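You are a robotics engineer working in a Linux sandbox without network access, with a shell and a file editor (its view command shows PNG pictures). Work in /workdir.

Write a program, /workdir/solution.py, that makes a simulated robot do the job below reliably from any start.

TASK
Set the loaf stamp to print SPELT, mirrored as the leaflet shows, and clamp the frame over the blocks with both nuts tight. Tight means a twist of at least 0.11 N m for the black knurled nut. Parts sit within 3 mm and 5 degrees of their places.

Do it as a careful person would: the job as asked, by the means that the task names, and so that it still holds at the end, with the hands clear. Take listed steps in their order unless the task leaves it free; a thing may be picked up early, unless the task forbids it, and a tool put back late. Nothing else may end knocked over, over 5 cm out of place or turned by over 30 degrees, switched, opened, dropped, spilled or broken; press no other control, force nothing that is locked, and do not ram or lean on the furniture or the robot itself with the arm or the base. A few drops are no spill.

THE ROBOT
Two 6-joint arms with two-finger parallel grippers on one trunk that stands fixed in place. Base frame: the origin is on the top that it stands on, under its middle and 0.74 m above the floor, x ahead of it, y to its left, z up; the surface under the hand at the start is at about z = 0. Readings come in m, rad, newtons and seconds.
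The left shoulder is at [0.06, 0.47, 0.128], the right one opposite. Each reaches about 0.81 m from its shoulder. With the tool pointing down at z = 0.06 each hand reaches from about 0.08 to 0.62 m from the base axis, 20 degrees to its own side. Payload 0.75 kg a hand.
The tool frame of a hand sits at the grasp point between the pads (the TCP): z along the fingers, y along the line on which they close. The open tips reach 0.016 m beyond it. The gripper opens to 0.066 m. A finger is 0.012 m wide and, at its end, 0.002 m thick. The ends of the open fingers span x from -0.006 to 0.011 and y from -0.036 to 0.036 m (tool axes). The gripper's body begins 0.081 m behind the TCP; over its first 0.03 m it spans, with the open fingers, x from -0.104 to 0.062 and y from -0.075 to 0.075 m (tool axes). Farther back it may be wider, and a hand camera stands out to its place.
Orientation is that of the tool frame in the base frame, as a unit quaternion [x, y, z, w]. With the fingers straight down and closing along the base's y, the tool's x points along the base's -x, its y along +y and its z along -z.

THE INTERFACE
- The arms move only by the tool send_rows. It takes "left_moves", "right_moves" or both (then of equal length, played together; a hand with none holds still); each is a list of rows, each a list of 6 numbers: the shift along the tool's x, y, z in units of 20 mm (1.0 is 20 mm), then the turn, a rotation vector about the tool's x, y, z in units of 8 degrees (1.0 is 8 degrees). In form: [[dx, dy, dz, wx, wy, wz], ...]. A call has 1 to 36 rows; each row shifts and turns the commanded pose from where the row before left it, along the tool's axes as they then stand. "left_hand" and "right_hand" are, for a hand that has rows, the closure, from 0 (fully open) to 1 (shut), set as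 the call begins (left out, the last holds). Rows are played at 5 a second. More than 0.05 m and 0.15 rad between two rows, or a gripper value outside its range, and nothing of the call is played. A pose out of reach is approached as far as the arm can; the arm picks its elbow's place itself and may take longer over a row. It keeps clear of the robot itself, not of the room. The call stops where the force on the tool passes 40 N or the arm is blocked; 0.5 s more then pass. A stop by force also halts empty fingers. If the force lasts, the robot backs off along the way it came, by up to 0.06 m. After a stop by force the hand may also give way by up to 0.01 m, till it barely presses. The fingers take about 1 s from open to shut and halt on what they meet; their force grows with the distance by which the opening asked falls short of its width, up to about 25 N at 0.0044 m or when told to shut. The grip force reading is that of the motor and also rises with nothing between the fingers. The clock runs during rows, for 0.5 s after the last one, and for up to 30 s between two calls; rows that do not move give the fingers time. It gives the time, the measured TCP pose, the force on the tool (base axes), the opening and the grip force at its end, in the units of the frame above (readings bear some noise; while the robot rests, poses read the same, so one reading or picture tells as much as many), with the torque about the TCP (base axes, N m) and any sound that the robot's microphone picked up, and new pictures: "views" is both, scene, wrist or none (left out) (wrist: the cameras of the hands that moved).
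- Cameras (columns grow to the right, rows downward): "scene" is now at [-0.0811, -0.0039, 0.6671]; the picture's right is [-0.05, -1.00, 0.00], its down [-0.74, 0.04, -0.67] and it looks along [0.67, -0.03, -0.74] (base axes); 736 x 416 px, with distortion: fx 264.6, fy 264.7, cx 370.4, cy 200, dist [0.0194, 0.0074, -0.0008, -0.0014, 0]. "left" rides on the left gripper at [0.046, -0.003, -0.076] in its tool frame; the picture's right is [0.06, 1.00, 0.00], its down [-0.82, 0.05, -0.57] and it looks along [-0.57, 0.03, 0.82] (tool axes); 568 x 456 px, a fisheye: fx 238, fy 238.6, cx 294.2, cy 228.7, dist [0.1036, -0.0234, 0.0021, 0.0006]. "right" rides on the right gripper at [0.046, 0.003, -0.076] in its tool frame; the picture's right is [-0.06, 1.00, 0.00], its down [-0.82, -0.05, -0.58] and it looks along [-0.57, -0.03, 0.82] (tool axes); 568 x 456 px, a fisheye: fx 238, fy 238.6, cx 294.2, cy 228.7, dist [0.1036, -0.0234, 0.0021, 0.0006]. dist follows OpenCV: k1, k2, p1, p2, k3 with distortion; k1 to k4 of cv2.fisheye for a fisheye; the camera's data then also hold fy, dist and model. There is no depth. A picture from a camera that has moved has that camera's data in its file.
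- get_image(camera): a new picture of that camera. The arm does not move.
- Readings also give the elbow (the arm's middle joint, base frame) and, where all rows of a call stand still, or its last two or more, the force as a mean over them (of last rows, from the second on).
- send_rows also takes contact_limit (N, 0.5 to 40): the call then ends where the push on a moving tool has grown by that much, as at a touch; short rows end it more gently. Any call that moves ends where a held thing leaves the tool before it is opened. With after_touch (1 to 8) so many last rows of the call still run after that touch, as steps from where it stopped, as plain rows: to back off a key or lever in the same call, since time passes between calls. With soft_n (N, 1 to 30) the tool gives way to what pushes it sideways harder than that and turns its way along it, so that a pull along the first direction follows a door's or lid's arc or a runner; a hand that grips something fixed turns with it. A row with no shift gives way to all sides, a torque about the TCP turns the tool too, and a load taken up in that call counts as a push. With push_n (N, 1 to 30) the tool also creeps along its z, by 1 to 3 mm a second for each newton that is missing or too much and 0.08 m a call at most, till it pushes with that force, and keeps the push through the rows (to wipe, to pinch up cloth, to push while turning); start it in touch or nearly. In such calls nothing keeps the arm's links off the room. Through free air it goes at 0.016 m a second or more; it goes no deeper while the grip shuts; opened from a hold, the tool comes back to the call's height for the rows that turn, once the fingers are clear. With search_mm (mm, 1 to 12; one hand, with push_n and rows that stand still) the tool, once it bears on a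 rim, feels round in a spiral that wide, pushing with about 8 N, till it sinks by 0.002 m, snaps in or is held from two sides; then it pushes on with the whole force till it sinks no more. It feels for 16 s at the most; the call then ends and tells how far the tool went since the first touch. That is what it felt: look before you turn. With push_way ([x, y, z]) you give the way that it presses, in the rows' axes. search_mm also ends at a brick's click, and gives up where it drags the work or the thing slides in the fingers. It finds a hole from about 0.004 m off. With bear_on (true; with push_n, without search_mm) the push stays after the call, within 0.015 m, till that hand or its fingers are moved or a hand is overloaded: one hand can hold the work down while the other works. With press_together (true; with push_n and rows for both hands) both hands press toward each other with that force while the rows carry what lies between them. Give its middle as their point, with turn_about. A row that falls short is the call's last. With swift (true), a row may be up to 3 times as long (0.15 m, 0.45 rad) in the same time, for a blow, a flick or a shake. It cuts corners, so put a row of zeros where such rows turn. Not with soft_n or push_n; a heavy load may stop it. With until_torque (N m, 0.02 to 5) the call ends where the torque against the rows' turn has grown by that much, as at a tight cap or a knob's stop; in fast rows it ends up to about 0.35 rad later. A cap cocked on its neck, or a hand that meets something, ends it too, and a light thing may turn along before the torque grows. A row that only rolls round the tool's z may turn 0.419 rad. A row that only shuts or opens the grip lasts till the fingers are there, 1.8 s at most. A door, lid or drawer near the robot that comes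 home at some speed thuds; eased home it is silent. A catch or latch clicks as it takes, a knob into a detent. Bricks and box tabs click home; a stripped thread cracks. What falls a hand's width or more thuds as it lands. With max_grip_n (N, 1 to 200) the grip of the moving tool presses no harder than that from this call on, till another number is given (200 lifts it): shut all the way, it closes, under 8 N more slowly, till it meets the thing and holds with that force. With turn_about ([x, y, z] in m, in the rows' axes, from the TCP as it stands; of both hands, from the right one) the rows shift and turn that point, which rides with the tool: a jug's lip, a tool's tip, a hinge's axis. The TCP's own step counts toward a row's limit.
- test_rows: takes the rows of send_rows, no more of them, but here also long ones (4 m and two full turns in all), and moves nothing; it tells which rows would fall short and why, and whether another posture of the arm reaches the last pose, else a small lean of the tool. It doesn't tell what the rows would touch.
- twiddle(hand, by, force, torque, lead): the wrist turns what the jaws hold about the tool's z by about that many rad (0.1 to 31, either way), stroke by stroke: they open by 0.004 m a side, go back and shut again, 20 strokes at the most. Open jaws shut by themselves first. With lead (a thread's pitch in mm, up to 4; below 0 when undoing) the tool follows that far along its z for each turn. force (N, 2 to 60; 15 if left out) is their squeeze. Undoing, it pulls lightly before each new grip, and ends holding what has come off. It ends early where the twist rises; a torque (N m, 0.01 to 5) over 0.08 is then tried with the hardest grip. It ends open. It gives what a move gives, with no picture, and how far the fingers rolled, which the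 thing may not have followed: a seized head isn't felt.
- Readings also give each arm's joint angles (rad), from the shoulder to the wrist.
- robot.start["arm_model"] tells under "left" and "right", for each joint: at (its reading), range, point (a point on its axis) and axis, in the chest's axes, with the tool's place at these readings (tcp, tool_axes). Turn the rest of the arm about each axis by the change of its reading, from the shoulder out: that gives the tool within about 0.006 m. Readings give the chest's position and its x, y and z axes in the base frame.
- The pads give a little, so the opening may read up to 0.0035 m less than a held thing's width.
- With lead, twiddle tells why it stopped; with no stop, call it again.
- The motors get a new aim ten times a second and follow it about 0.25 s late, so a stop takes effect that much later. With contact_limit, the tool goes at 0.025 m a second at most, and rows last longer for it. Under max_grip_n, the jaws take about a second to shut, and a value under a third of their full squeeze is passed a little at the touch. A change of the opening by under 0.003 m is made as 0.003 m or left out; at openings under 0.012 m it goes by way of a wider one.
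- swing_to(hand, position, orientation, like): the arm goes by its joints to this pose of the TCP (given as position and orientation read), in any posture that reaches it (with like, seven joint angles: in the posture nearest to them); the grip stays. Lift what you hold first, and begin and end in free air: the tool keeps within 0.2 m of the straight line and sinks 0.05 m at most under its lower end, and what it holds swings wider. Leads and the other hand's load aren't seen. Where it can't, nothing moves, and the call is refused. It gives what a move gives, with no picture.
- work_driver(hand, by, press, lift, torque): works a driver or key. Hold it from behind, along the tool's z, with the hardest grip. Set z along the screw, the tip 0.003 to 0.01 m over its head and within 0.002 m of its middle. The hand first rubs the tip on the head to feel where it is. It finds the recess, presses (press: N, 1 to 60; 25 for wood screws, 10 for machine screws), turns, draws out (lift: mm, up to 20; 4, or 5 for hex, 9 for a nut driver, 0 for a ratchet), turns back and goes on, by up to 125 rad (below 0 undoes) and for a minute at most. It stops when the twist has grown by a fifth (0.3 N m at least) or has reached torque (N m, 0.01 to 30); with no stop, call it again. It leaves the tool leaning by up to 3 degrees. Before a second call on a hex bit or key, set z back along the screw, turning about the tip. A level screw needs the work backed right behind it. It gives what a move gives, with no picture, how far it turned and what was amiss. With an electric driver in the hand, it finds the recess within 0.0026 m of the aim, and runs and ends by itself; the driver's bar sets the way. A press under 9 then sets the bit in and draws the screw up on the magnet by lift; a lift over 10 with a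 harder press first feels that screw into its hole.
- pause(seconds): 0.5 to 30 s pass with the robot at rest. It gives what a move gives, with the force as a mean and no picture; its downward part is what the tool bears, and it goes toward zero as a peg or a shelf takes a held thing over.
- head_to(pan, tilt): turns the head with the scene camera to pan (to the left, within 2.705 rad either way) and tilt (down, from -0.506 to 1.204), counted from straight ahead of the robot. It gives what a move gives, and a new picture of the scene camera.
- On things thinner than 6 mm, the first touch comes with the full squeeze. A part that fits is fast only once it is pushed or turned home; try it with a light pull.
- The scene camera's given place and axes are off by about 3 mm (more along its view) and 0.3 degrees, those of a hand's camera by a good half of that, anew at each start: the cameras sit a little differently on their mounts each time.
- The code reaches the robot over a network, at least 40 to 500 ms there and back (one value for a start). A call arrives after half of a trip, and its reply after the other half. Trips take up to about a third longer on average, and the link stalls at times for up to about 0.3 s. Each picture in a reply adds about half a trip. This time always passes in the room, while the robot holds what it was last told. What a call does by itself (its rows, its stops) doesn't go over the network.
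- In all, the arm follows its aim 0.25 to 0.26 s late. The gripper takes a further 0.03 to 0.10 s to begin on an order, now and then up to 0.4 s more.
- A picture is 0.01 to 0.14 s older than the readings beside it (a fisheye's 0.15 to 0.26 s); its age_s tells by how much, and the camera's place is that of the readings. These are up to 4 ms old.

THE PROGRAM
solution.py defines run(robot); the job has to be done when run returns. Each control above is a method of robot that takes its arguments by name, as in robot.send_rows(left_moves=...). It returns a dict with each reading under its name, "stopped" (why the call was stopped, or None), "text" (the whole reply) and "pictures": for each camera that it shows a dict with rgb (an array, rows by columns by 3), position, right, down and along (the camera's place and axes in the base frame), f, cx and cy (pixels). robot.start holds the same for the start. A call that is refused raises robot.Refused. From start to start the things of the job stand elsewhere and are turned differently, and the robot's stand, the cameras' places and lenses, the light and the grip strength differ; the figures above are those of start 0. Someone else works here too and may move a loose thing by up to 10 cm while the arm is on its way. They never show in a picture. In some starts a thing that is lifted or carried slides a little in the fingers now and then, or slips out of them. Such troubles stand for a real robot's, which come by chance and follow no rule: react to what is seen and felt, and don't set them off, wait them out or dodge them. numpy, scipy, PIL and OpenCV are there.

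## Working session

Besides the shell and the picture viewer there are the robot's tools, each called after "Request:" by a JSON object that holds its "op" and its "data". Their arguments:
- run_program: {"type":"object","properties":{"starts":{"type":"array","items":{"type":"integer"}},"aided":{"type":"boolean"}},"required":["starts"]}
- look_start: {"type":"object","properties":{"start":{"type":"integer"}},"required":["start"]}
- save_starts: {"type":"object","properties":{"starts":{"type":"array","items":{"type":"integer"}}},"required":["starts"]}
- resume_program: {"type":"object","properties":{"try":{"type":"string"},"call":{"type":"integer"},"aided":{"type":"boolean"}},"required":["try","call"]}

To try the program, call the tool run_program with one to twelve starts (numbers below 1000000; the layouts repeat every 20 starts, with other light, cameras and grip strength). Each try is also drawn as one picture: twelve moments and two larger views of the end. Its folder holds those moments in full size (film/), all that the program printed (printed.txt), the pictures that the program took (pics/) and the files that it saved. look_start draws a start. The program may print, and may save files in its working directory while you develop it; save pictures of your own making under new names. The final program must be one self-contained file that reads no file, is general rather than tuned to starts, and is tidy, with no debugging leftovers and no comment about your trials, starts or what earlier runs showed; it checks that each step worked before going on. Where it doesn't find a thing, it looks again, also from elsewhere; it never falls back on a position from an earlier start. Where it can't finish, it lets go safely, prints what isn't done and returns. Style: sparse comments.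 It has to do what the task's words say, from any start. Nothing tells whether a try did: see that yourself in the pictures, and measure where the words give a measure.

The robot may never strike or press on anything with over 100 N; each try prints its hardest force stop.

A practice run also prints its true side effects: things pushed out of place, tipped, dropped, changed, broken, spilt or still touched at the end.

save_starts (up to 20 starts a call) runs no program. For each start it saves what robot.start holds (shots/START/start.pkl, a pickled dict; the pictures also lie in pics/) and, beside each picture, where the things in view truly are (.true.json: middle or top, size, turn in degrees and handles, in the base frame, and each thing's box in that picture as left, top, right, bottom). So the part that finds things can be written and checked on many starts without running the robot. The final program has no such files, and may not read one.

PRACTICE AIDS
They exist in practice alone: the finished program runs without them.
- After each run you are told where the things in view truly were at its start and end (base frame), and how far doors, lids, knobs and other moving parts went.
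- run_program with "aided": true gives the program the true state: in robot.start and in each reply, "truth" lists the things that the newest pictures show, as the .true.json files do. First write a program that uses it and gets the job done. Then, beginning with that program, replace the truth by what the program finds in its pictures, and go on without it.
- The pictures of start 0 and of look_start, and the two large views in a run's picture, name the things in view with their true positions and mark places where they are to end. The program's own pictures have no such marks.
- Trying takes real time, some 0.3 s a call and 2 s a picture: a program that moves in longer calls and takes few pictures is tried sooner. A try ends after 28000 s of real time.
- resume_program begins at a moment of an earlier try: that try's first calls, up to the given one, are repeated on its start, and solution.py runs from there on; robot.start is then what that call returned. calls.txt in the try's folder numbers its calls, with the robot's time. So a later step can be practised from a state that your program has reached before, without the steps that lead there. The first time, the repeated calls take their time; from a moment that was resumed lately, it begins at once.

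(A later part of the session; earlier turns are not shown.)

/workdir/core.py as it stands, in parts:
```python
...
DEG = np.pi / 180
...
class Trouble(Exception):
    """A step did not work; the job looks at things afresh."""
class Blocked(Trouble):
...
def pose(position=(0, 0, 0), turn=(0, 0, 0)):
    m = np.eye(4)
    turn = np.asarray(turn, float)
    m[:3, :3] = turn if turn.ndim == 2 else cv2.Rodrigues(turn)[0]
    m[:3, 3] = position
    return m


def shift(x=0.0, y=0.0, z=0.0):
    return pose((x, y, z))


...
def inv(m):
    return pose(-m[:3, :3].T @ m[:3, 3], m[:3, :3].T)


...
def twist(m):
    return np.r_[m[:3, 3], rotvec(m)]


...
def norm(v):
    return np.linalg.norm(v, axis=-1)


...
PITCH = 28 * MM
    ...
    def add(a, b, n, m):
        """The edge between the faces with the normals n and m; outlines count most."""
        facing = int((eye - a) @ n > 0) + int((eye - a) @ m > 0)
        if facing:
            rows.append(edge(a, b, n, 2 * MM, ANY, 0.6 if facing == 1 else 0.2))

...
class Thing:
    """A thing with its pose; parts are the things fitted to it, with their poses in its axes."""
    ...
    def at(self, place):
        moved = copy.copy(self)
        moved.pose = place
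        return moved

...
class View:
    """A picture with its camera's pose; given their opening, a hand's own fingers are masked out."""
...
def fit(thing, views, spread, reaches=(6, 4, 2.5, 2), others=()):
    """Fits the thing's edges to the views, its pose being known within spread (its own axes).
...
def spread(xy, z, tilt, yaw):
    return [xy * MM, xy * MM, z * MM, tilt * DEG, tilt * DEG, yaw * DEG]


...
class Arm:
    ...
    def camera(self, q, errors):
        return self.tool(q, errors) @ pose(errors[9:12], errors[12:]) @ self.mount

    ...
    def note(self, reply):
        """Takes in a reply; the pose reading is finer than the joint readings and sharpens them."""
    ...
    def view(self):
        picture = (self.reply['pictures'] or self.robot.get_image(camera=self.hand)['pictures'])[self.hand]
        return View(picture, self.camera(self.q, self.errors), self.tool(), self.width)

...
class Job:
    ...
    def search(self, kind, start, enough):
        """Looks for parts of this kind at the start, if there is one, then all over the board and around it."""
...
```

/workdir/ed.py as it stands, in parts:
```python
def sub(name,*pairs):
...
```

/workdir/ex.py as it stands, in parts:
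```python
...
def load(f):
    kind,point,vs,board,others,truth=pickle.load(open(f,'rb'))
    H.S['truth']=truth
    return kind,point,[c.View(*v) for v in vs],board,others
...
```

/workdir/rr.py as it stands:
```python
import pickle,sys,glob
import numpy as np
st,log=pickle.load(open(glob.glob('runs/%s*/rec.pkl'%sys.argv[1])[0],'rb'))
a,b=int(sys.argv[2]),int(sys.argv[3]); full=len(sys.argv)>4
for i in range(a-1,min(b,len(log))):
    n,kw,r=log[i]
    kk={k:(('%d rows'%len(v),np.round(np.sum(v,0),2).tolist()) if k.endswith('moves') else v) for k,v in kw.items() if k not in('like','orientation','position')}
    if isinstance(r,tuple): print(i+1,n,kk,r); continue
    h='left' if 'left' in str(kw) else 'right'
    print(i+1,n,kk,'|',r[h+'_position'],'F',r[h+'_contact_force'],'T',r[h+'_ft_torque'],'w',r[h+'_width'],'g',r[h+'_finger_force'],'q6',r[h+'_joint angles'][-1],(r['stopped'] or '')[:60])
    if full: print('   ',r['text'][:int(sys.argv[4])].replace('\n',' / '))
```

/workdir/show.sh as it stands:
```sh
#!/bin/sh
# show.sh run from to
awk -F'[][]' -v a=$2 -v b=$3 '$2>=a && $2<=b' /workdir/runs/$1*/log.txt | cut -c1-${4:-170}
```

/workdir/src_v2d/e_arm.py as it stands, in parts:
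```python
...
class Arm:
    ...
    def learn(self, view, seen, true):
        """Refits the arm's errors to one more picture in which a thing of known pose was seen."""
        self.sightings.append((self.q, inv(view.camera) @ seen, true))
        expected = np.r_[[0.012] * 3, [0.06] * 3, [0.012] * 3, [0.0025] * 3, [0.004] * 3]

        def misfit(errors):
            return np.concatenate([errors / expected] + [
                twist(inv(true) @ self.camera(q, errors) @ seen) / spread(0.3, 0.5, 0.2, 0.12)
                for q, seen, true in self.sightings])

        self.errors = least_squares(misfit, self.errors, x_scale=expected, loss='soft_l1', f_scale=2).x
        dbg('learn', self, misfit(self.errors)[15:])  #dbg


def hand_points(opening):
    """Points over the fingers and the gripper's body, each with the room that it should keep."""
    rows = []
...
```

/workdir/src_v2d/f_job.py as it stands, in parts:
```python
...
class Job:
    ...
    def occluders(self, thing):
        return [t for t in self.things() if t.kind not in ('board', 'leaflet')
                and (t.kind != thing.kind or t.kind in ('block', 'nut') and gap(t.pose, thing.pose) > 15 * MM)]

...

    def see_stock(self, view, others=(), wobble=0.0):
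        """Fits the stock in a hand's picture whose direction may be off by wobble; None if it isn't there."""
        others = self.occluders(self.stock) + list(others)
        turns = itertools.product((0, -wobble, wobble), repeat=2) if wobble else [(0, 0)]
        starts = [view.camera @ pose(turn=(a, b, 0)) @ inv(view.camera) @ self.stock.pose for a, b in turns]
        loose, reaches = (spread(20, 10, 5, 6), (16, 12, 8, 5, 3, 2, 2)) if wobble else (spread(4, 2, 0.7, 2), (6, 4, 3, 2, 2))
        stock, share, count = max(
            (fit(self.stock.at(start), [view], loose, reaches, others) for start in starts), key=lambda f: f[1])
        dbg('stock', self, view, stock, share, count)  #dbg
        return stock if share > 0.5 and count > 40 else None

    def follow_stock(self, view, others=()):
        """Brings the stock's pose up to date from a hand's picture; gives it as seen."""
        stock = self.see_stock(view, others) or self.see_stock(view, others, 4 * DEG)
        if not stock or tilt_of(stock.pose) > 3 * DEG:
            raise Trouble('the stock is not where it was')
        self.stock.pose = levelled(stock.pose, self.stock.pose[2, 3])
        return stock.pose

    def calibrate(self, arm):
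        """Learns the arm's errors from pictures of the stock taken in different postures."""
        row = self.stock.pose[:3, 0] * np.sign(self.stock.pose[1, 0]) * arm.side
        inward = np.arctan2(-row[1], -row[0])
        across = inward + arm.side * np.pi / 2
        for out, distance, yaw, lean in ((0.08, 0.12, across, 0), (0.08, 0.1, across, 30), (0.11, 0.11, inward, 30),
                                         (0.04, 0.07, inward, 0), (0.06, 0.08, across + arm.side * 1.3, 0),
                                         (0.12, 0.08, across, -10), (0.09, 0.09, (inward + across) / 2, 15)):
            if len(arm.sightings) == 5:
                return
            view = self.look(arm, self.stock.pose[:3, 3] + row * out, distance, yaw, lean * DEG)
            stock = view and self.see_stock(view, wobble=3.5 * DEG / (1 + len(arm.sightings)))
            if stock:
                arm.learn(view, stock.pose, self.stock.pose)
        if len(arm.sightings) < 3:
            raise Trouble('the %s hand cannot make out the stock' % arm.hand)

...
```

View /workdir/runs/037_start44/film.png

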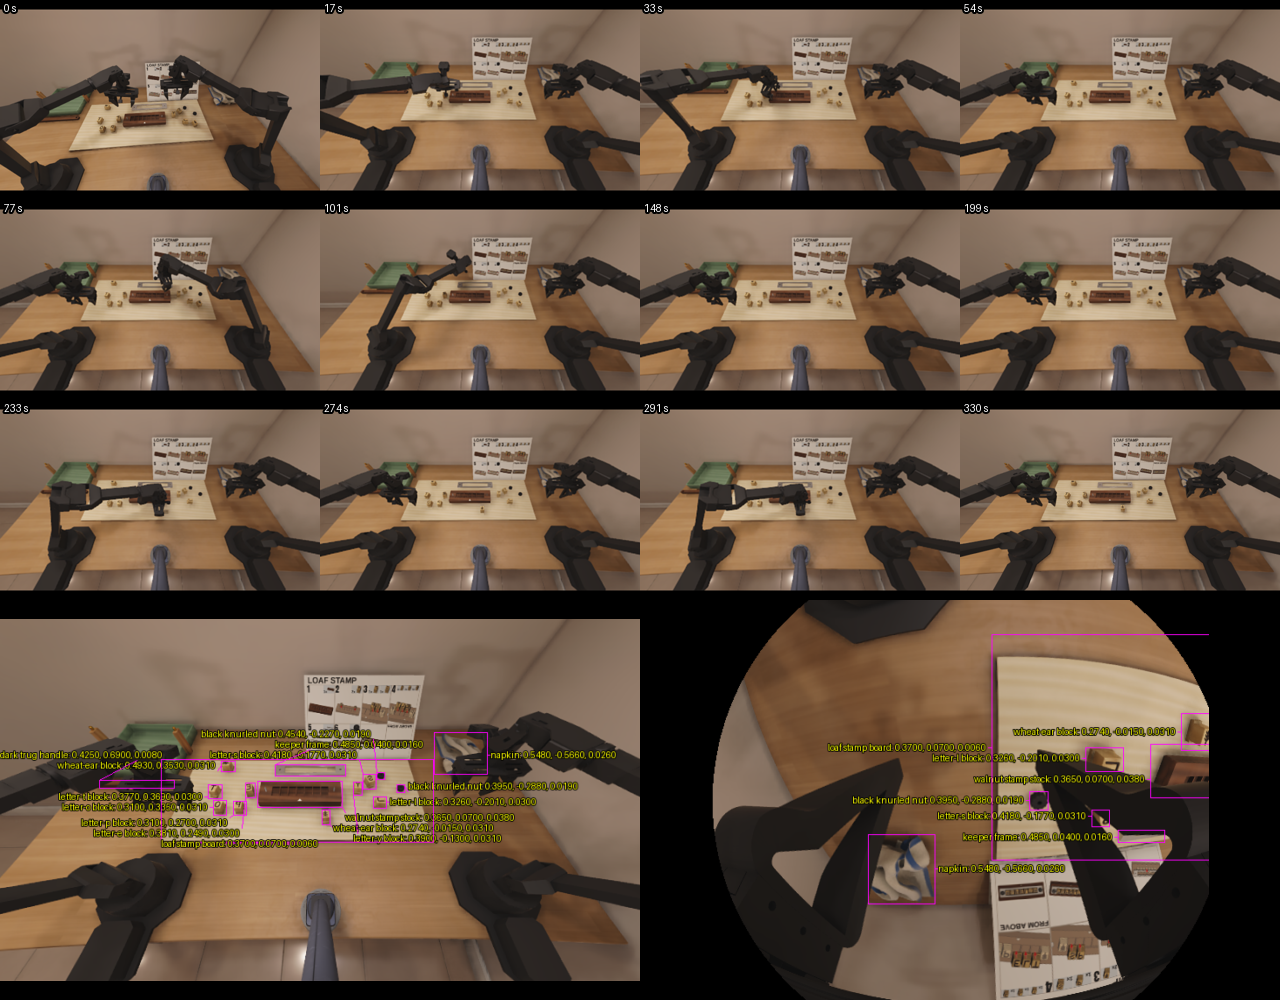

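```bash
cd /workdir && cat > calstat.py <<'E'
import glob,re,numpy as np
np.set_printoptions(precision=2,suppress=True,linewidth=200)
sh=[];mis=[];first=[];errs=[];rej=[]
for f in sorted(glob.glob('runs/0[23]*/log.txt')):
    if f<'runs/026': continue
    L=open(f).read().split('\n')
    for a,b in zip(L,L[1:]):
        if 'checkpoint' in a: break
        m=re.match(r'\[\d+\]   stock (\S+) (\d+) \[(.*?)\]\[(.*?)\]',a)
        if m and 'learn' in b:
            sh.append((float(m[1]),f[5:16])); mis.append((float(b.split()[-1]),f[5:16]))
            errs.append(np.abs(np.array(b.split('[')[2].split(']')[0].split(),float)))
        elif m: rej.append((float(m[1]),f[5:16]))
print(len(sh),sorted(sh)[:25]); print(sorted(mis)[::-1][:12]); print(rej)
print(np.percentile(errs,[50,95,99],axis=0))
E
python3 calstat.py; cat src/c_vision.py
```

```text
569 [(0.53, '028_start3/'), (0.53, '033_start3/'), (0.53, '034_start3/'), (0.63, '037_start44'), (0.73, '037_start44'), (0.76, '037_start44'), (0.79, '028_start4/'), (0.79, '033_start4/'), (0.8, '035_start34'), (0.8, '037_start48'), (0.82, '030_start10'), (0.83, '030_start7/'), (0.83, '032_start7/'), (0.83, '035_start34'), (0.84, '028_start4/'), (0.84, '033_start4/'), (0.84, '037_start42'), (0.85, '026_start11'), (0.85, '026_start13'), (0.85, '028_start12'), (0.85, '030_start17'), (0.85, '032_start12'), (0.85, '033_start19'), (0.85, '035_start30'), (0.85, '037_start40')]
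[(31.5, '034_start3/'), (29.3, '034_start3/'), (26.3, '033_start3/'), (25.2, '033_start3/'), (20.8, '028_start3/'), (17.4, '028_start3/'), (16.1, '037_start44'), (8.7, '028_start12'), (8.2, '030_start10'), (7.6, '030_start10'), (7.4, '035_start29'), (5.5, '028_start12')]
[(0.44, '028_start16'), (0.93, '029_start4/'), (0.93, '029_start4/'), (0.47, '032_start18'), (0.38, '035_start23'), (0.48, '035_start34'), (0.9, '036_start30'), (0.94, '036_start30'), (0.94, '036_start30'), (0.9, '036_start30'), (0.95, '036_start30'), (0.95, '036_start30'), (0.88, '036_start30'), (0.9, '036_start30'), (0.35, '037_start43'), (0.45, '037_start44'), (0.3, '037_start44'), (0.17, '037_start44')]
[[  6.2    2.7    2.6   29.7   26.7   25.2    6.5    3.6    1.3    0.8    0.5    0.7    0.9    2.5    0.1 ]
 [ 20.86  10.66  13.4   67.    58.26 102.26  15.86   9.8    4.2    3.6    2.1    3.4    3.5    8.22   0.3 ]
 [ 31.16  14.29  20.1   91.32  67.2  124.49  18.23  11.3    5.5    5.1    2.93   5.23   5.33  10.5    0.4 ]]

# ---------------------------------------------------------------- seeing

# Outline of a finger as its camera sees it: tool axes in mm, y counted from the pad.
FINGER_OUTLINE = np.array([[8, -1.5, 21], [-3.5, -1.5, 20], [-38, 7, -48], [-22, 6, -57], [-22, 6, -70],
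                           [10, 8, -76], [24, 60, -70], [27, 40, -45], [26.5, 24, -42], [25, 18, -38]]) * MM


def camera_pose(picture):
    axes = np.array([picture['right'], picture['down'], picture['along']]).T
    return pose(picture['position'], Rotation.from_matrix(axes).as_matrix())


def sample(image, uv):
    flat = np.ascontiguousarray(uv.reshape(-1, uv.shape[-2], 2), np.float32)
    return cv2.remap(image, flat, None, cv2.INTER_LINEAR).reshape(uv.shape[:-1] + image.shape[2:])


class View:
    """A picture with its camera's pose; given their opening, a hand's own fingers are masked out."""

    def __init__(self, picture, camera, tool=None, width=None):
        self.picture, self.camera, self.tool = picture, camera, tool
        self.rgb = cv2.GaussianBlur(picture['rgb'].astype(np.float32), (0, 0), 0.6)
        rows, columns = self.rgb.shape[:2]
        free = np.zeros((rows, columns), np.uint8)
        free[1:-1, 1:-1] = 1
        if tool is not None:
            free &= cv2.circle(np.zeros_like(free), (columns // 2, rows // 2), round(0.486 * columns), 1, -1)
        if width is not None:
            for side in (-1, 1):
                c = (FINGER_OUTLINE + EY * width / 2) * [1, side, 1]
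                outline = np.vstack([np.linspace(a, b, 8) for a, b in zip(c, np.roll(c, -1, 0))])
                cv2.fillPoly(free, [self.project(apply(tool, outline)).round().astype(np.int32)], 0)
            body = grid([-21 * MM], np.linspace(-1, 1, 30) ** 3 * 0.3, -63 * MM)[:, 0]
            outline = np.vstack([self.project(apply(tool, body)), [[columns + 50, rows + 50], [-50, rows + 50]]])
            cv2.fillPoly(free, [outline.round().astype(np.int32)], 0)
            free = cv2.erode(free, np.ones((7, 7), np.uint8))
        self.free = free.astype(np.float32)

    def moved(self, by):
        view = copy.copy(self)
        view.camera = by @ self.camera
        return view

    def project(self, points):
        p, k = self.picture, self.picture['dist']
        x, y, z = np.moveaxis(apply(inv(self.camera), points), -1, 0)
        if p['model'] == 'fisheye':
            r = np.hypot(x, y) + 1e-12
            angle = np.minimum(np.arctan2(r, z), 1.8)
            scale = angle * np.polyval([k[3], k[2], k[1], k[0], 1], angle ** 2) / r
            u, v = x * scale, y * scale
        else:
            x, y = x / np.maximum(z, 0.01), y / np.maximum(z, 0.01)
            r2 = x * x + y * y
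            scale = np.polyval([k[4], k[1], k[0], 1], r2)
            u = x * scale + 2 * k[2] * x * y + k[3] * (r2 + 2 * x * x)
            v = y * scale + k[2] * (r2 + 2 * y * y) + 2 * k[3] * x * y
        return np.stack([p['f'] * u + p['cx'], p['fy'] * v + p['cy']], -1)

    def colours(self, points):
        """The colours at these points, and which of the points the picture shows."""
        uv = self.project(points)
        return sample(self.rgb, uv), sample(self.free, uv) > 0.99

    def unhidden(self, points, others):
        seen = np.ones(points.shape[:-1], bool)
        points = points + unit(self.camera[:3, 3] - points) * 2.2 * MM
        for other in others:
            back = inv(other.pose)
            local, eye = apply(back, points), apply(back, self.camera[:3, 3])
            for b in BOXES[other.kind]:
                seen &= ~hidden(local, eye, b, 1.2 * MM)
        return seen

    def find_edges(self, thing, reach, others=()):
        """Looks for each of the thing's edge points across its edge, this many pixels to both sides."""
        e = thing.edges(apply(inv(thing.pose), self.camera[:3, 3]), reach < (4 if self.tool is None else 7))
        points = apply(thing.pose, e[:, :3])
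        uv = self.project(points)
        seen = (sample(self.free, uv) > 0.99) & self.unhidden(points, others)
        if not seen.any():
            return np.zeros((0, 9))
        e, uv = e[seen], uv[seen]
        along, toward = (self.project(apply(thing.pose, e[:, :3] + 1e-4 * e[:, i:i + 3])) - uv for i in (3, 6))
        along = unit(along)
        normal = along[:, ::-1] * [-1, 1]
        normal *= np.where((toward * normal).sum(1) < 0, -1, 1)[:, None]
        steps = np.arange(-reach - 1.5, reach + 1.6, 0.5)
        line = uv[:, None] + steps[:, None] * normal[:, None]
        rgb = sum(sample(self.rgb, line + o * along[:, None]) for o in (-1.2, 0, 1.2)) / 3
        free = sample(self.free, line) > 0.99
        rise, level, steps = rgb[:, 4:] - rgb[:, :-4], (rgb[:, 4:] + rgb[:, :-4]).mean(2) / 2 + 5, steps[2:-2]
        tint = rgb[..., 2].sum(1, keepdims=True) / (rgb[..., 0].sum(1, keepdims=True) + 1)
        change, bluer = norm(rise) / 1.7, np.maximum(rise[..., 2] - 0.85 * tint * rise[..., 0], 0)
        rise = np.choose(e[:, 9:10].astype(int), [rise.mean(2), bluer + 0.3 * change, change])
        peak = (rise[:, 1:-1] >= rise[:, :-2]) & (rise[:, 1:-1] > rise[:, 2:]) & free[:, 5:-1] & free[:, 1:-5]
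        strength = np.where(peak, (rise / level)[:, 1:-1], 0)
        n = np.arange(len(e))
        i = (strength * np.exp(-0.7 * (steps[1:-1] / reach) ** 2)).argmax(1)
        a, b, c = rise[n, i], rise[n, i + 1], rise[n, i + 2]
        offset = steps[i + 1] + np.clip(0.25 * (a - c) / np.minimum(a - 2 * b + c, -1e-6), -0.5, 0.5)
        trust = np.clip(strength[n, i] / (0.3 if thing.kind in ('stock', 'nut') and reach > 3 else 0.08) - 0.3, 0, 1)
        return np.c_[e[:, :3], uv + offset[:, None] * normal, normal, e[:, 10], trust]


def fit(thing, views, spread, reaches=(6, 4, 2.5, 2), others=()):
    """Fits the thing's edges to the views, its pose being known within spread (its own axes).

    Gives the thing at the fitted pose, the share of its edges that were found, and how many were in sight.
    """
    prior, stiffness = thing.pose, np.diag((0.5 / np.asarray(spread, float)) ** 2)
    slack = 2.0 if thing.kind == 'nut' else 0.9
    for reach in reaches:
        found = [(v, v.find_edges(thing, reach, others)) for v in views]
        found = [(v, f) for v, f in found if len(f)]
        if not found:
            return thing, 0.0, 0
        weight, trust = np.vstack([f for _, f in found])[:, 7:].T
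        for _ in range(3):
            errors, slopes = [], []
            for v, f in found:
                uv = v.project(apply(thing.pose, f[None, :, :3] + np.vstack([[0, 0, 0], np.eye(3)])[:, None] * 1e-5))
                slope = ((uv[1:] - uv[0]) * f[:, 5:7]).sum(2).T / 1e-5
                errors.append(((f[:, 3:5] - uv[0]) * f[:, 5:7]).sum(1))
                slopes.append(np.c_[slope, np.cross(f[:, :3], slope)])
            error, slope = np.concatenate(errors), np.vstack(slopes)
            w = 0.25 * weight * trust / (1 + (error / max(slack - 0.2, 0.5 * reach - 0.5)) ** 2) ** 2
            step = np.linalg.solve(slope.T @ (slope * w[:, None]) + stiffness,
                                   slope.T @ (w * error) - stiffness @ twist(inv(prior) @ thing.pose))
            thing = thing.at(thing.pose @ pose(step[:3], step[3:]))
    return thing, (weight * trust * (np.abs(error) < slack)).sum() / weight.sum(), len(weight)


def spread(xy, z, tilt, yaw):
    return [xy * MM, xy * MM, z * MM, tilt * DEG, tilt * DEG, yaw * DEG]
```

```bash
cd /workdir && cat > /tmp/e.py <<'E'
from ed import sub
sub('f_job.py',
("    def see_stock(self", "    def follow_stock"),
'''    def see_stock(self, view, others=(), wobble=0.0, least=0.5):
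        """Fits the stock in a hand's picture whose direction may be off by wobble; None if it isn't there."""
        def best(starts, *looseness):
            return max((fit(self.stock.at(start), [view], *looseness, others) for start in starts), key=lambda f: f[1])

        others, start = self.occluders(self.stock) + list(others), self.stock.pose
        starts = [start]
        if wobble:
            turns = (pose(turn=(a, b, 0)) for a, b in itertools.product((0, -wobble, wobble), repeat=2))
            rough = best((view.camera @ turn @ inv(view.camera) @ start for turn in turns),
                         spread(20, 10, 5, 6), (16, 12, 8, 5, 3, 2, 2))[0]
            starts = [rough.pose @ shift(k * PITCH) for k in (0, -1, 1)]  # one pocket looks like the next
        stock, share, count = best(starts, spread(4, 2, 0.7, 2), (6, 4, 3, 2, 2))
        dbg('stock', self, view, stock, share, count)  #dbg
        return stock if share > least and count > 40 else None

''')
E
PYTHONPATH=. python3 /tmp/e.py && ./build.sh && cat ed.py && cat > caltest.py <<'E'
import glob,pickle,sys,time,numpy as np, core as c, os
np.set_printoptions(precision=1,suppress=True,linewidth=200)
last={}
def dbg(w,*a):
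    if w=='stock': last['s']=a[3]; last['p']=a[2].pose
c.dbg=dbg
if not os.path.exists('cal.pkl'):
    D=[];seen=set()
    for d in sorted(glob.glob('runs/0[23]*/'))[::-1]:
        s=d.split('start')[1]
        if d<'runs/026' or s in seen or not os.path.exists(d+'ck/10.pkl'): continue
        seen.add(s); st,log=pickle.load(open(d+'rec.pkl','rb')); job=pickle.load(open(d+'ck/10.pkl','rb'))
        for arm in job.arms:
            ps=[r for n,k,r in log[:40] if not isinstance(r,tuple) and arm.hand in r['pictures']][:3]
            for k,r in enumerate(ps):
                arm.note(r); p=r['pictures'][arm.hand]; z=np.zeros(15)
                D.append((d[5:-1],arm.hand,k,p,arm.camera(arm.q,z),arm.tool(arm.q,z),arm.width,arm.camera(arm.q,arm.errors),job.stock.pose,job.board))
    pickle.dump(D,open('cal.pkl','wb'))
D=pickle.load(open('cal.pkl','rb'))[int(sys.argv[1])::2]
job=c.Job.__new__(c.Job); job.leaflet=None; job.loose=[]
cnt={};t0=time.time();S=[]
for name,hand,k,p,cam,tool,w,good,sp,board in D:
    job.board=board; job.stock=c.Thing('stock',sp); v=c.View(p,cam,tool,w); ref=cam@c.inv(good)@sp; sh=[]
    for wob in (2,4.5,7):
        s=job.see_stock(v,wobble=wob*c.DEG,least=.78); sh.append(round(float(last['s']),2))
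        if s: break
    e=c.twist(c.inv(ref)@last['p']); ok=np.linalg.norm(e[:3])<.004
    cnt[len(sh),bool(s),bool(ok)]=cnt.get((len(sh),bool(s),bool(ok)),0)+1; S.append(sh[-1])
    if not ok or not s or len(sh)>2: print(name,hand,k,sh,e[:3]*1e3,'off',c.twist(c.inv(sp)@ref)[:3]*1e3)
print(cnt,np.sort(S)[:12]*100,(time.time()-t0)/len(D))
E
export OMP_NUM_THREADS=1; python3 caltest.py 0 & sleep 60; python3 caltest.py 1; wait
```

```text
def sub(name,*pairs):
    p='/workdir/src/'+name if not name.startswith('/') else name; s=open(p).read()
    for a,b in zip(pairs[::2],pairs[1::2]):
        if isinstance(a,tuple):
            i=s.index(a[0]); j=s.index(a[1],i) if a[1] else len(s); s=s[:i]+b+s[j:]
        else:
            assert s.count(a)==1,(s.count(a),a); s=s.replace(a,b)
    open(p,'w').write(s)
037_start49 right 1 [0.5, 0.5, 0.5] [ 5.7  2.6 -4.5] off [-24.5  -4.2  12.2]
037_start44 left 0 [0.53, 0.99] [23.3  3.5 -1.4] off [-0.2 -7.  13.6]
037_start44 left 2 [0.92] [27.1  0.   0.2] off [-14.2  17.6  22.5]
035_start29 right 1 [0.52, 0.44, 0.46] [32.7  3.3 -4.6] off [-14.2   3.    8.9]
034_start3 right 1 [0.44, 0.56, 0.94] [ 0.4  0.2 -0.6] off [10.5 19.  -3.5]
030_start9 right 1 [0.54, 0.34, 0.39] [27.7  5.9 -8.7] off [-14.9  -0.3  13.6]
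{(1, True, True): 107, (3, False, False): 3, (2, True, False): 1, (1, True, False): 1, (2, True, True): 1, (3, True, True): 1} [39. 46. 50. 83. 84. 85. 85. 85. 85. 86. 86. 86.] 0.42112633219936435
037_start44 left 1 [0.96] [26.9 27.3 -0.6] off [-11.6 -34.5   7.2]
037_start40 left 1 [0.49, 0.47, 0.95] [-0.3 -0.3 -0.1] off [23.6 -4.6  7. ]
034_start14 left 1 [0.42, 0.24, 0.29] [-22.1  -6.3  34.8] off [12.6  3.5 -5.7]
030_start10 right 0 [0.96] [ 0.  -0.7  4.1] off [-5.8  1.6 -2.5]
026_start0 left 1 [0.49, 0.49, 0.94] [ 0.  -0.1 -0.3] off [ 27.3 -10.2   5.3]
{(1, True, True): 105, (1, True, False): 2, (2, True, True): 4, (3, True, True): 2, (3, False, False): 1} [29. 79. 80. 80. 82. 83. 84. 85. 85. 85. 85. 85.] 0.37975324245921355/workdir/caltest.py:12: DeprecationWarning: Pickle, copy, and deepcopy support will be removed from itertools in Python 3.14.
  seen.add(s); st,log=pickle.load(open(d+'rec.pkl','rb')); job=pickle.load(open(d+'ck/10.pkl','rb'))
```

```bash
cd /workdir && cat > /tmp/e.py <<'E'
from ed import sub
sub('f_job.py',
"        inward = np.arctan2(-row[1], -row[0])\n", "        inward = np.arctan2(-row[1], -row[0]) + next(self.asides) * DEG / 2\n",
"""            stock = view and self.see_stock(view, wobble=3.5 * DEG / (1 + len(arm.sightings)))
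            if stock:
                arm.learn(view, stock.pose, self.stock.pose)
""",
"""            stocks = (self.see_stock(view, wobble=wobble * DEG, least=0.78) for wobble in (2, 4.5, 7) if view)
            stock = next(filter(None, stocks), None)
            if stock:
                arm.learn(view, stock.pose, self.stock.pose)
""")
sub('e_arm.py',
"""        dbg('learn', self, misfit(self.errors)[15:])  #dbg
""",
"""        dbg('learn', self, misfit(self.errors)[15:])  #dbg
        if np.abs(misfit(self.errors)).max() > 12:
            self.sightings, self.errors = [], np.zeros(15)
            raise Trouble('the pictures of the %s hand disagree' % self.hand)
""")
E
PYTHONPATH=. python3 /tmp/e.py && ./build.sh && ./show.sh 037_start40 177 290 170 | grep -v "hyp votes" | awk '!/stroke/ || NR<40 || /missed/' | head -60;  ./show.sh 037_start40 0 400 | grep -B4 -A6 missed
```

```text
[177]   stock 0.92 596 [0.9 0.5 0. ][ 0.2 -0.   0.1] walnut sta d[-0.4  0.9  0. ] yaw 0.5 tilt 0.2/0
[177]   see frame None 1.00  True keeper fra d[-0.9  1.3  0. ] yaw 0.4 tilt 0.3/0
[177]   SEATED frame [-0.6 -0.6  0. ][-0.1  0.  -0.1]
[177] checkpoint 2
[177] PLAN nut None at [ 448. -151.   12.] right turn 90 lean 0 cost 0.0 to [365. -44.  52.] final
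[179]   see nut None 0.88  True black knur d[-0.5  1.1 -0.5] yaw 71.0 tilt 0.0/0
[184]   grip w 0.0 miss [ 0.4 -0.4 -0.6]
[186] PRINT the fingers missed the nut
[189] PLAN nut None at [ 427. -222.   12.] right turn 90 lean 0 cost 0.0 to [365. -44.  52.] final
[190]   see nut None 0.90  True black knur d[-0.8  0.3 -0.5] yaw 75.0 tilt 0.0/0
[193]   grip w 25.2 miss [ 0.9  0.1 -0.1]
[194]   held 0.85  [-0.3  0.7 -1.6][-0.1  0.2  0. ] black knur d[-0.4  1.3 -0.7] yaw 75.4 tilt 0.1/0
[194]   stock 0.91 371 [ 0.9 -0.7  0.1][-0.   0.3  0.1] walnut sta d[-1.6  1.   0.1] yaw 0.5 tilt 0.3/0
[195]   hover [ 0.3 -0.  15. ][-0.2  0.1 -0.1] F [0.5, 1.3, 0.1]
[196]   hover [0.  0.1 5.3][-0.1  0.1 -0.1] F [-0.8, 0.1, 1.8]
[199]   stock 0.94 569 [0.1 0.1 0.3][-0.3  0.3  0. ] walnut sta d[-1.5  0.8  0.3] yaw 0.5 tilt 0.4/0
[199]   stock 0.94 569 [0.  0.  0.3][-0.3  0.3  0. ] walnut sta d[-1.5  0.8  0.3] yaw 0.5 tilt 0.4/0
[199]   see nut None 0.50  True black knur d[-0.5  0.8 -0.4] yaw -69.5 tilt 0.4/0
[199]   SEATED ('nut', 1) [-0.2  0.1  5.4][0. 0. 0.]
[207]   stroke [-0.3 -0.5 -0.7][ 0.2 -0.  34.8] w 25.5 T 0.06 
[209]   stroke [-0.8 -0.7 -0.8][ 0.3 -0.2 34.7] w 25.9 T 0.03 
[211]   stroke [-0.9 -1.  -0.6][ 0.2 -0.3 35. ] w 25.2 T 0.03 
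[213]   stroke [-1.2 -0.7 -0.5][ 0.2 -0.4 35.1] w 25.5 T 0.02 
[215]   stroke [-0.7 -0.5 -0.7][ 0.1 -0.3 35.1] w 25.9 T -0.02 
[217]   stroke [-0.6 -0.3 -0.7][ 0.2 -0.2 34.9] w 25.2 T 0.02 
[219]   stroke [-0.9 -0.3 -0.6][ 0.1 -0.3 35.1] w 25.5 T 0.03 
[221]   stroke [-0.7 -0.  -1.3][ 0.1 -0.2 35.1] w 25.9 T 0.0 
[223]   stroke [ 0.  -0.1 -1.3][ 0.1  0.  35. ] w 25.2 T 0.05 
[225]   stroke [-0.8 -0.3 -1.6][ 0.2 -0.3 35.1] w 25.5 T -0.01 
[227]   stroke [-0.4 -0.2 -1.4][ 0.3 -0.1 34.9] w 25.9 T 0.02 
[229]   stroke [-0.7 -0.4 -1.4][ 0.2 -0.3 35.1] w 25.2 T -0.01 
[231]   stroke [-0.8 -0.7 -1.5][ 0.2 -0.4 35. ] w 25.5 T 0.01 
[233]   stroke [-0.8 -0.8 -2. ][ 0.2 -0.3 35. ] w 25.5 T 0.07 
[235]   stroke [-0.3 -0.3 -2.3][ 0.1 -0.1 35.1] w 25.2 T 0.03 
[237]   stroke [-0.5 -0.7 -2.5][ 0.3 -0.2 35. ] w 25.5 T -0.01 
[239]   stroke [-0.5 -0.5 -2.3][ 0.3 -0.2 35.1] w 25.9 T 0.02 
[241]   stroke [-0.4 -0.4 -2.1][ 0.2 -0.2 34.8] w 25.2 T 0.04 
[243]   stroke [-0.5 -0.  -2.2][ 0.2 -0.2 35. ] w 25.5 T 0.05 
[245]   stroke [-0.7 -0.6 -2.5][ 0.2 -0.3 35.2] w 25.5 T 0.04 
[281] twists 0.03 [ 0. 16. 15. 19. 18. 11. 15. 20. 22.]
[284]   stock 0.91 501 [-1.4  1.6 -0.2][ 0.1 -0.1  0.3] walnut sta d[-0.9  2.1 -0.2] yaw 0.9 tilt 0.2/0
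[284]   see nut None 0.99  True black knur d[ 0.1  2.1 -0. ] yaw -87.1 tilt 0.2/0
[284]   SEATED ('nut', 1) [ 0.3 -0.2 -0.7][ 0.  0. -0.]
[284] checkpoint 1
[284] PLAN nut None at [ 345. -272.   12.] right turn 0 lean 0 cost 0.0 to [254.  10.  12.] RELAY
[285]   see nut None 1.00  True black knur d[-0.9  1.4 -0.5] yaw -48.0 tilt 0.0/0
[288]   grip w 25.5 miss [0.7 0.2 0.7]
[177] checkpoint 2
[177] PLAN nut None at [ 448. -151.   12.] right turn 90 lean 0 cost 0.0 to [365. -44.  52.] final
[179]   see nut None 0.88  True black knur d[-0.5  1.1 -0.5] yaw 71.0 tilt 0.0/0
[184]   grip w 0.0 miss [ 0.4 -0.4 -0.6]
[186] PRINT the fingers missed the nut
[189] PLAN nut None at [ 427. -222.   12.] right turn 90 lean 0 cost 0.0 to [365. -44.  52.] final
[190]   see nut None 0.90  True black knur d[-0.8  0.3 -0.5] yaw 75.0 tilt 0.0/0
[193]   grip w 25.2 miss [ 0.9  0.1 -0.1]
[194]   held 0.85  [-0.3  0.7 -1.6][-0.1  0.2  0. ] black knur d[-0.4  1.3 -0.7] yaw 75.4 tilt 0.1/0
[194]   stock 0.91 371 [ 0.9 -0.7  0.1][-0.   0.3  0.1] walnut sta d[-1.6  1.   0.1] yaw 0.5 tilt 0.3/0
[195]   hover [ 0.3 -0.  15. ][-0.2  0.1 -0.1] F [0.5, 1.3, 0.1]
```

```bash
cd /workdir && ./show.sh 037_start42 40 175 170 | grep -v "hyp votes" | grep -v "hover\|stock 0.[89]" | head -70
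```

```text
[40]   see block ear 0.89 like 0.89 True wheat-ear  d[10.4 -5.5  0.1] yaw -0.5 tilt 0.6/0
[40]   SEATED -3 [0.4 0.2 0.1][ 0.  -0.6 -0.2]
[40] checkpoint 9
[40] PLAN block ear at [ 318. -289.   11.] right turn 180 lean 0 cost 0.0 to [374. -20.  34.] final
[42]   see block ear 0.81 like 0.89 True wheat-ear  d[ 9.8 -5.1 -2.1] yaw -0.2 tilt 2.0/0
[45]   grip w 29.0 miss [ 0.7 -0.   0.7]
[46] PRINT the right arm stopped: stopped in row 17 (right hand): the held thing left the tool; the commanded pose is now the measured one
[46] PRINT the block slipped from the fingers
[48] spots [(0.83, array([ 350., -203.,   30.]))]
[52]   EXAMINED block [ 350. -203.   30.] 4 (None, 'wheat-ear  d[ 8.6 -4.8  1. ] yaw 0.5 tilt 98.2/100')
[52] PLAN block None at [ 335. -211.   33.] right turn 270 lean 90 cost 0.0 to [ 274. -189.   32.] RELAY
[53]   see block None 0.71  True wheat-ear  d[ 9.1 -5.4  0.9] yaw -0.3 tilt 96.8/100
[56]   grip w 23.0 miss [ 1.1 -0.2  0.8]
[61] spots [(0.69, array([ 263., -175.,   30.]))]
[65]   EXAMINED block [ 263. -175.   30.] 4 (None, 'wheat-ear  d[ 9.5 -6.2 -1.2] yaw 0.4 tilt 98.3/100')
[65] PLAN block None at [ 274. -189.   31.] left turn 90 lean -45 cost 0.0 to [ 262. -177.   12.] RELAY
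[67]   see block None 0.77  True wheat-ear  d[ 9.  -6.1  0.7] yaw -0.1 tilt 97.9/100
[71]   grip w 23.0 miss [-0.7 -1.6  1.4]
[79] PLAN block ear at [ 262. -178.   11.] right turn 180 lean 0 cost 0.0 to [374. -20.  34.] final
[81]   see block ear 0.84 like 0.93 True wheat-ear  d[10.3 -5.3 -1.8] yaw -0.5 tilt 0.7/0
[84]   grip w 29.0 miss [-0.4 -0.6  0.2]
[85]   held 0.81 like 0.74 [ 0.7 -0.2 -3.1][ 0.  -0.1 -0.1] wheat-ear  d[ 9.4 -6.1  0.2] yaw -0.3 tilt 0.3/1
[85]   stock 0.79 269 [-0.4  1.1  0.8][0.2 0.2 0.1] walnut sta d[10.1 -5.2  0.8] yaw -0.1 tilt 0.3/0
[86]   held 0.77 like 0.75 [-0.2 -0.  -0.4][-0.  -0.1 -0.1] wheat-ear  d[ 9.5 -5.4  0.5] yaw -0.0 tilt 0.1/1
[86]   stock 0.78 293 [0.2 0.2 1.6][ 0.1  0.2 -0.1] walnut sta d[10.3 -5.4  1.6] yaw -0.2 tilt 0.2/0
[91]   see block ear 0.93 like 0.92 True wheat-ear  d[10.2 -5.5 -0.1] yaw -0.1 tilt 1.2/0
[91]   SEATED 3 [-0.1  0.5 -0.2][0.3 1.  0.1]
[91] checkpoint 8
[91] PLAN block S at [ 410. -262.   11.] right turn 0 lean 10 cost 0.0 to [375.   9.  34.] final
[92]   see block S 0.82 like 0.97 True letter-s b d[ 9.4 -5.6 -0.9] yaw -0.2 tilt 0.7/0
[96]   grip w 29.0 miss [ 0.5 -0.7  0.4]
[97]   held 0.86 like 0.85 [ 0.5 -0.   0.1][-0.5 -0.8  0.1] letter-s b d[ 9.2 -5.6  0.2] yaw -0.1 tilt 1.5/0
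[97]   stock 0.67 226 [ 0.5 -0.7  0.8][-0.1  0.3  0. ] walnut sta d[ 9.5 -5.9  0.8] yaw -0.2 tilt 0.3/0
[99]   held 0.88 like 0.83 [ 0.6 -0.1 -0.2][-0.1 -0.5  0.2] letter-s b d[ 9.6 -5.4 -0.4] yaw 0.1 tilt 0.7/1
[99]   stock 0.77 235 [0.3 0.3 0.7][-0.1  0.2  0. ] walnut sta d[ 9.8 -6.2  0.7] yaw -0.1 tilt 0.3/0
[107]   held 0.81 like 0.87 [-4.8 -0.   1.8][-0.1 11.2 -0.1] letter-s b d[ 9.4 -5.4  0.6] yaw -0.0 tilt 11.2/13
[107]   stock 0.64 233 [0.4 0.1 1.3][-0.2  0.6  0. ] walnut sta d[ 9.9 -6.5  1.3] yaw -0.1 tilt 0.7/0
[109]   held 0.84 like 0.87 [-0.1  0.1 -0.3][ 0.1  0.8 -0.2] letter-s b d[ 9.7 -5.5 -0.9] yaw -0.5 tilt 0.3/1
[109]   stock 0.67 209 [ 1.1 -0.1  0.8][-0.4  0.5  0.1] walnut sta d[ 9.8 -7.6  0.8] yaw -0.0 tilt 0.6/0
[116]   held 0.72 like 0.78 [-2.7 -0.   1. ][-0.1  6.8  0.1] letter-s b d[ 9.4 -5.7 -0.2] yaw -0.0 tilt 7.0/9
[116]   stock 0.77 158 [-0.6 -0.8  0.8][ 0.1  0.1 -0.1] walnut sta d[ 9.1 -7.1  0.8] yaw -0.1 tilt 0.1/0
[119]   held 0.84 like 0.81 [-1.  -0.1 -0.3][ 0.   2.2 -0.2] letter-s b d[ 9.5 -5.7 -0.9] yaw -0.5 tilt 2.2/2
[119]   stock 0.75 159 [-0.6  0.6  0.3][ 0.2  0.2 -0.1] walnut sta d[ 9.7 -6.5  0.3] yaw -0.2 tilt 0.3/0
[128]   stock 0.74 345 [ 0.1 -0.1  0.2][0.4 0.2 0. ] walnut sta d[ 9.7 -6.5  0.2] yaw -0.2 tilt 0.5/0
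[128]   see block S 0.93 like 0.95 True letter-s b d[10.3 -5.9 -0.7] yaw -0.0 tilt 1.8/0
[128]   SEATED 2 [ 1.1 -0.2 -0.4][-0.8 -1.1  0.2]
[128] checkpoint 7
[128] PLAN block P at [319. 265.  12.] left turn 180 lean 0 cost 0.0 to [375.  35.  34.] final
[130]   see block P 0.00 like -0.03 False letter-o b d[  8.9 -68.   -0.3] yaw 2.7 tilt 0.3/0
[130] PRINT the block is not where it was
[133] spots []
[137]   EXAMINED block [319. 265.  30.] 4 None
[150] spots [(0.56, array([242., 299.,  30.]))]
[155]   EXAMINED block [242. 299.  30.] 4 ('P', 'letter-p b d[ 9.9 -5.  -1.4] yaw 0.0 tilt 0.4/0')
[155] PLAN block P at [238. 305.  11.] left turn 180 lean 0 cost 0.0 to [375.  35.  34.] final
[156]   see block P 0.82 like 0.93 True letter-p b d[10.1 -5.6 -0.5] yaw 0.3 tilt 0.4/0
[160]   grip w 29.0 miss [ 0.4 -1.1  0.8]
[161]   held 0.88 like 0.79 [ 1.4  0.1 -3.1][ 0.1 -3.4  0.1] letter-p b d[10.2 -6.5  0.1] yaw 0.0 tilt 3.1/4
[161]   stock 0.79 274 [-0.1 -0.2  0.4][0.3 0.1 0. ] walnut sta d[ 9.5 -6.4  0.4] yaw -0.2 tilt 0.3/0
[164]   held 0.90 like 0.82 [-0.5 -0.1 -0.4][-0.1  0.3  0.3] letter-p b d[ 9.2 -6.  -0.4] yaw 0.1 tilt 0.5/0
[164]   stock 0.77 250 [-0.5 -0.2  0.5][ 0.3  0.3 -0.2] walnut sta d[ 9.3 -5.9  0.5] yaw -0.4 tilt 0.4/0
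[173]   see block P 0.91 like 0.96 True letter-p b d[ 9.5 -4.9 -1.1] yaw -0.1 tilt 1.1/0
[173]   SEATED 1 [-0.8 -0.1 -1. ][-0.1  1.   0.1]
[173] checkpoint 6
[173] PLAN block E at [363. 409.  12.] left turn 180 lean 0 cost 0.0 to [374.  64.  34.] final
[174]   see block E 0.78 like 0.97 True letter-e b d[ 9.3 -4.9  0.6] yaw 0.1 tilt 0.2/0
```

```bash
cd /workdir && ./show.sh 037_start42 96 128 170 | grep "hover"; python3 rr.py 037_start42 99 106 | cut -c1-200; cat > att.py <<'E'
import glob,re,sys,collections
C=collections.Counter()
for f in sorted(glob.glob('runs/0*/log.txt')):
    if f<'runs/'+sys.argv[1]: continue
    cur=None
    for l in open(f):
        m=re.search(r'PLAN (\w+) (\w+).* (left|right) turn (\d+) lean (-?\d+).*final',l)
        if m: cur=m.groups(); n=0; call=l.split()[0]
        elif cur and ' held ' in l: n+=1
        elif cur and ('checkpoint' in l or 'PRINT' in l):
            k=n if cur[0]=='nut' else (n+1)//2
            if n: C[cur[0],k]+=1
            if k>1: print(f[5:16],call,cur,k,l[5:60].strip() if 'PRINT' in l else '')
            cur=None
print(sorted(C.items()))
E
python3 att.py 027
```

```text
[104]   hover [-0.1  0.4 11.6][0.  0.1 0.2] F [5.2, 7.9, 0.5]
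[105]   hover [3.7 0.4 5.9][-0.3 -1.   0.2] F [0.5, 0.7, 4.1]
[113]   hover [-0.3  0.4 11.7][ 0.1 -0.   0.1] F [-0.8, -1.4, -0.9]
[114]   hover [4.4 0.7 5.6][-0.4 -1.1  0.1] F [-3.0, 1.2, -0.7]
[125]   hover [-2.2  0.4 12.7][0.  0.3 0.1] F [2.8, 3.1, -0.8]
[126]   hover [0.  0.2 0.3][-0.  -0.3 -0. ] F [-2.3, -1.6, -2.0]
99 send_rows {'right_moves': ('7 rows', [0.18, 0.01, 1.29, -0.0, 0.0, -0.01]), 'views': 'wrist'} | [0.3661, 0.0102, 0.0786] F [-2.0, -2.9, -2.8] T [0.23, -0.11, -0.03] w 0.029 g 23.2 q6 -0.595 
100 send_rows {'right_moves': ('5 rows', [0.03, -0.02, 0.02, 0.0, 0.06, 0.03])} | [0.3675, 0.0103, 0.0791] F [4.5, 6.9, 1.0] T [-0.2, 0.06, 0.01] w 0.029 g 22.8 q6 -0.583 
101 send_rows {'right_moves': ('5 rows', [0.01, 0.01, -0.0, -0.01, -0.0, -0.01])} | [0.3664, 0.0104, 0.0794] F [-4.5, -6.7, -2.6] T [0.22, -0.07, 0.0] w 0.029 g 23.1 q6 -0.59 
102 send_rows {'right_moves': ('5 rows', [0.0, -0.0, 0.0, 0.0, -0.0, 0.0])} | [0.3683, 0.0109, 0.0778] F [3.3, 4.6, -0.7] T [0.01, 0.0, 0.02] w 0.029 g 23.1 q6 -0.588 
103 send_rows {'right_moves': ('5 rows', [0.01, 0.02, -0.02, -0.0, 0.0, -0.0])} | [0.3679, 0.0105, 0.0804] F [-2.5, -6.1, -2.6] T [0.22, -0.12, -0.04] w 0.029 g 23.3 q6 -0.593 
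104 send_rows {'right_moves': ('5 rows', [0.01, 0.01, 0.01, 0.0, -0.0, 0.01])} | [0.3668, 0.0104, 0.0779] F [5.2, 7.9, 0.5] T [-0.26, 0.13, 0.07] w 0.029 g 23.3 q6 -0.593 
105 send_rows {'right_moves': ('8 rows', [0.1, 0.0, 0.75, -0.0, -0.0, -0.0])} | [0.3665, 0.0135, 0.0721] F [0.5, 0.7, 4.1] T [0.18, -0.11, -0.04] w 0.029 g 23.7 q6 -0.595 
106 send_rows {'right_moves': ('6 rows', [-0.1, -0.0, -0.87, 0.0, 0.0, 0.01])} | [0.367, 0.0102, 0.0814] F [0.4, 1.8, -0.4] T [-0.08, 0.03, 0.0] w 0.029 g 22.8 q6 -0.585 
027_start13 [55] ('block', 'S', 'right', '0', '10') 2 
027_start15 [134] ('block', 'L', 'right', '0', '0') 2 
028_start14 [28] ('block', 'ear', 'right', '0', '20') 2 
028_start14 [280] ('nut', 'None', 'left', '270', '0') 2 
028_start16 [70] ('block', 'P', 'left', '180', '0') 2 
028_start16 [174] ('nut', 'None', 'left', '270', '0') 4 
028_start4/ [116] ('block', 'L', 'left', '0', '0') 3 
028_start4/ [186] ('nut', 'None', 'right', '90', '0') 3 
028_start8/ [141] ('nut', 'None', 'left', '270', '0') 4 
032_start12 [136] ('block', 'L', 'left', '0', '0') 2 
032_start18 [40] ('block', 'ear', 'left', '180', '0') 2 
032_start2/ [285] ('nut', 'None', 'left', '270', '0') 4 
032_start6/ [299] ('nut', 'None', 'left', '270', '0') 2 
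033_start16 [46] ('block', 'ear', 'right', '180', '10') 3 
033_start19 [45] ('block', 'ear', 'right', '180', '0') 2 
033_start19 [305] ('nut', 'None', 'left', '270', '0') 2 
033_start8/ [135] ('block', 'L', 'left', '0', '0') 2 
034_start13 [50] ('block', 'ear', 'right', '180', '0') 2 
034_start3/ [57] ('block', 'S', 'right', '0', '10') 2 
034_start3/ [84] ('block', 'P', 'left', '180', '0') 2 
035_start29 [142] ('block', 'T', 'left', '0', '0') 2 
035_start30 [112] ('block', 'L', 'left', '0', '0') 2 
035_start30 [144] ('block', 'T', 'left', '180', '0') 2 
035_start34 [118] ('block', 'T', 'left', '0', '0') 2 
037_start41 [93] ('block', 'E', 'left', '0', '0') 2 
037_start42 [91] ('block', 'S', 'right', '0', '10') 3 
037_start43 [118] ('block', 'T', 'left', '0', '0') 2 
037_start46 [44] ('block', 'ear', 'right', '180', '0') 2 
037_start47 [42] ('block', 'ear', 'right', '180', '0') 2 
037_start47 [150] ('frame', 'None', 'left', '180', '20') 2 
037_start49 [44] ('block', 'ear', 'right', '180', '0') 2 
037_start51 [42] ('block', 'ear', 'right', '180', '0') 2 
037_start55 [62] ('block', 'P', 'left', '0', '20') 2 
037_start55 [284] ('nut', 'None', 'left', '270', '0') 2 
[(('block', 1), 344), (('block', 2), 22), (('block', 3), 3), (('frame', 1), 50), (('frame', 2), 1), (('nut', 1), 96), (('nut', 2), 4), (('nut', 3), 1), (('nut', 4), 3)]
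```

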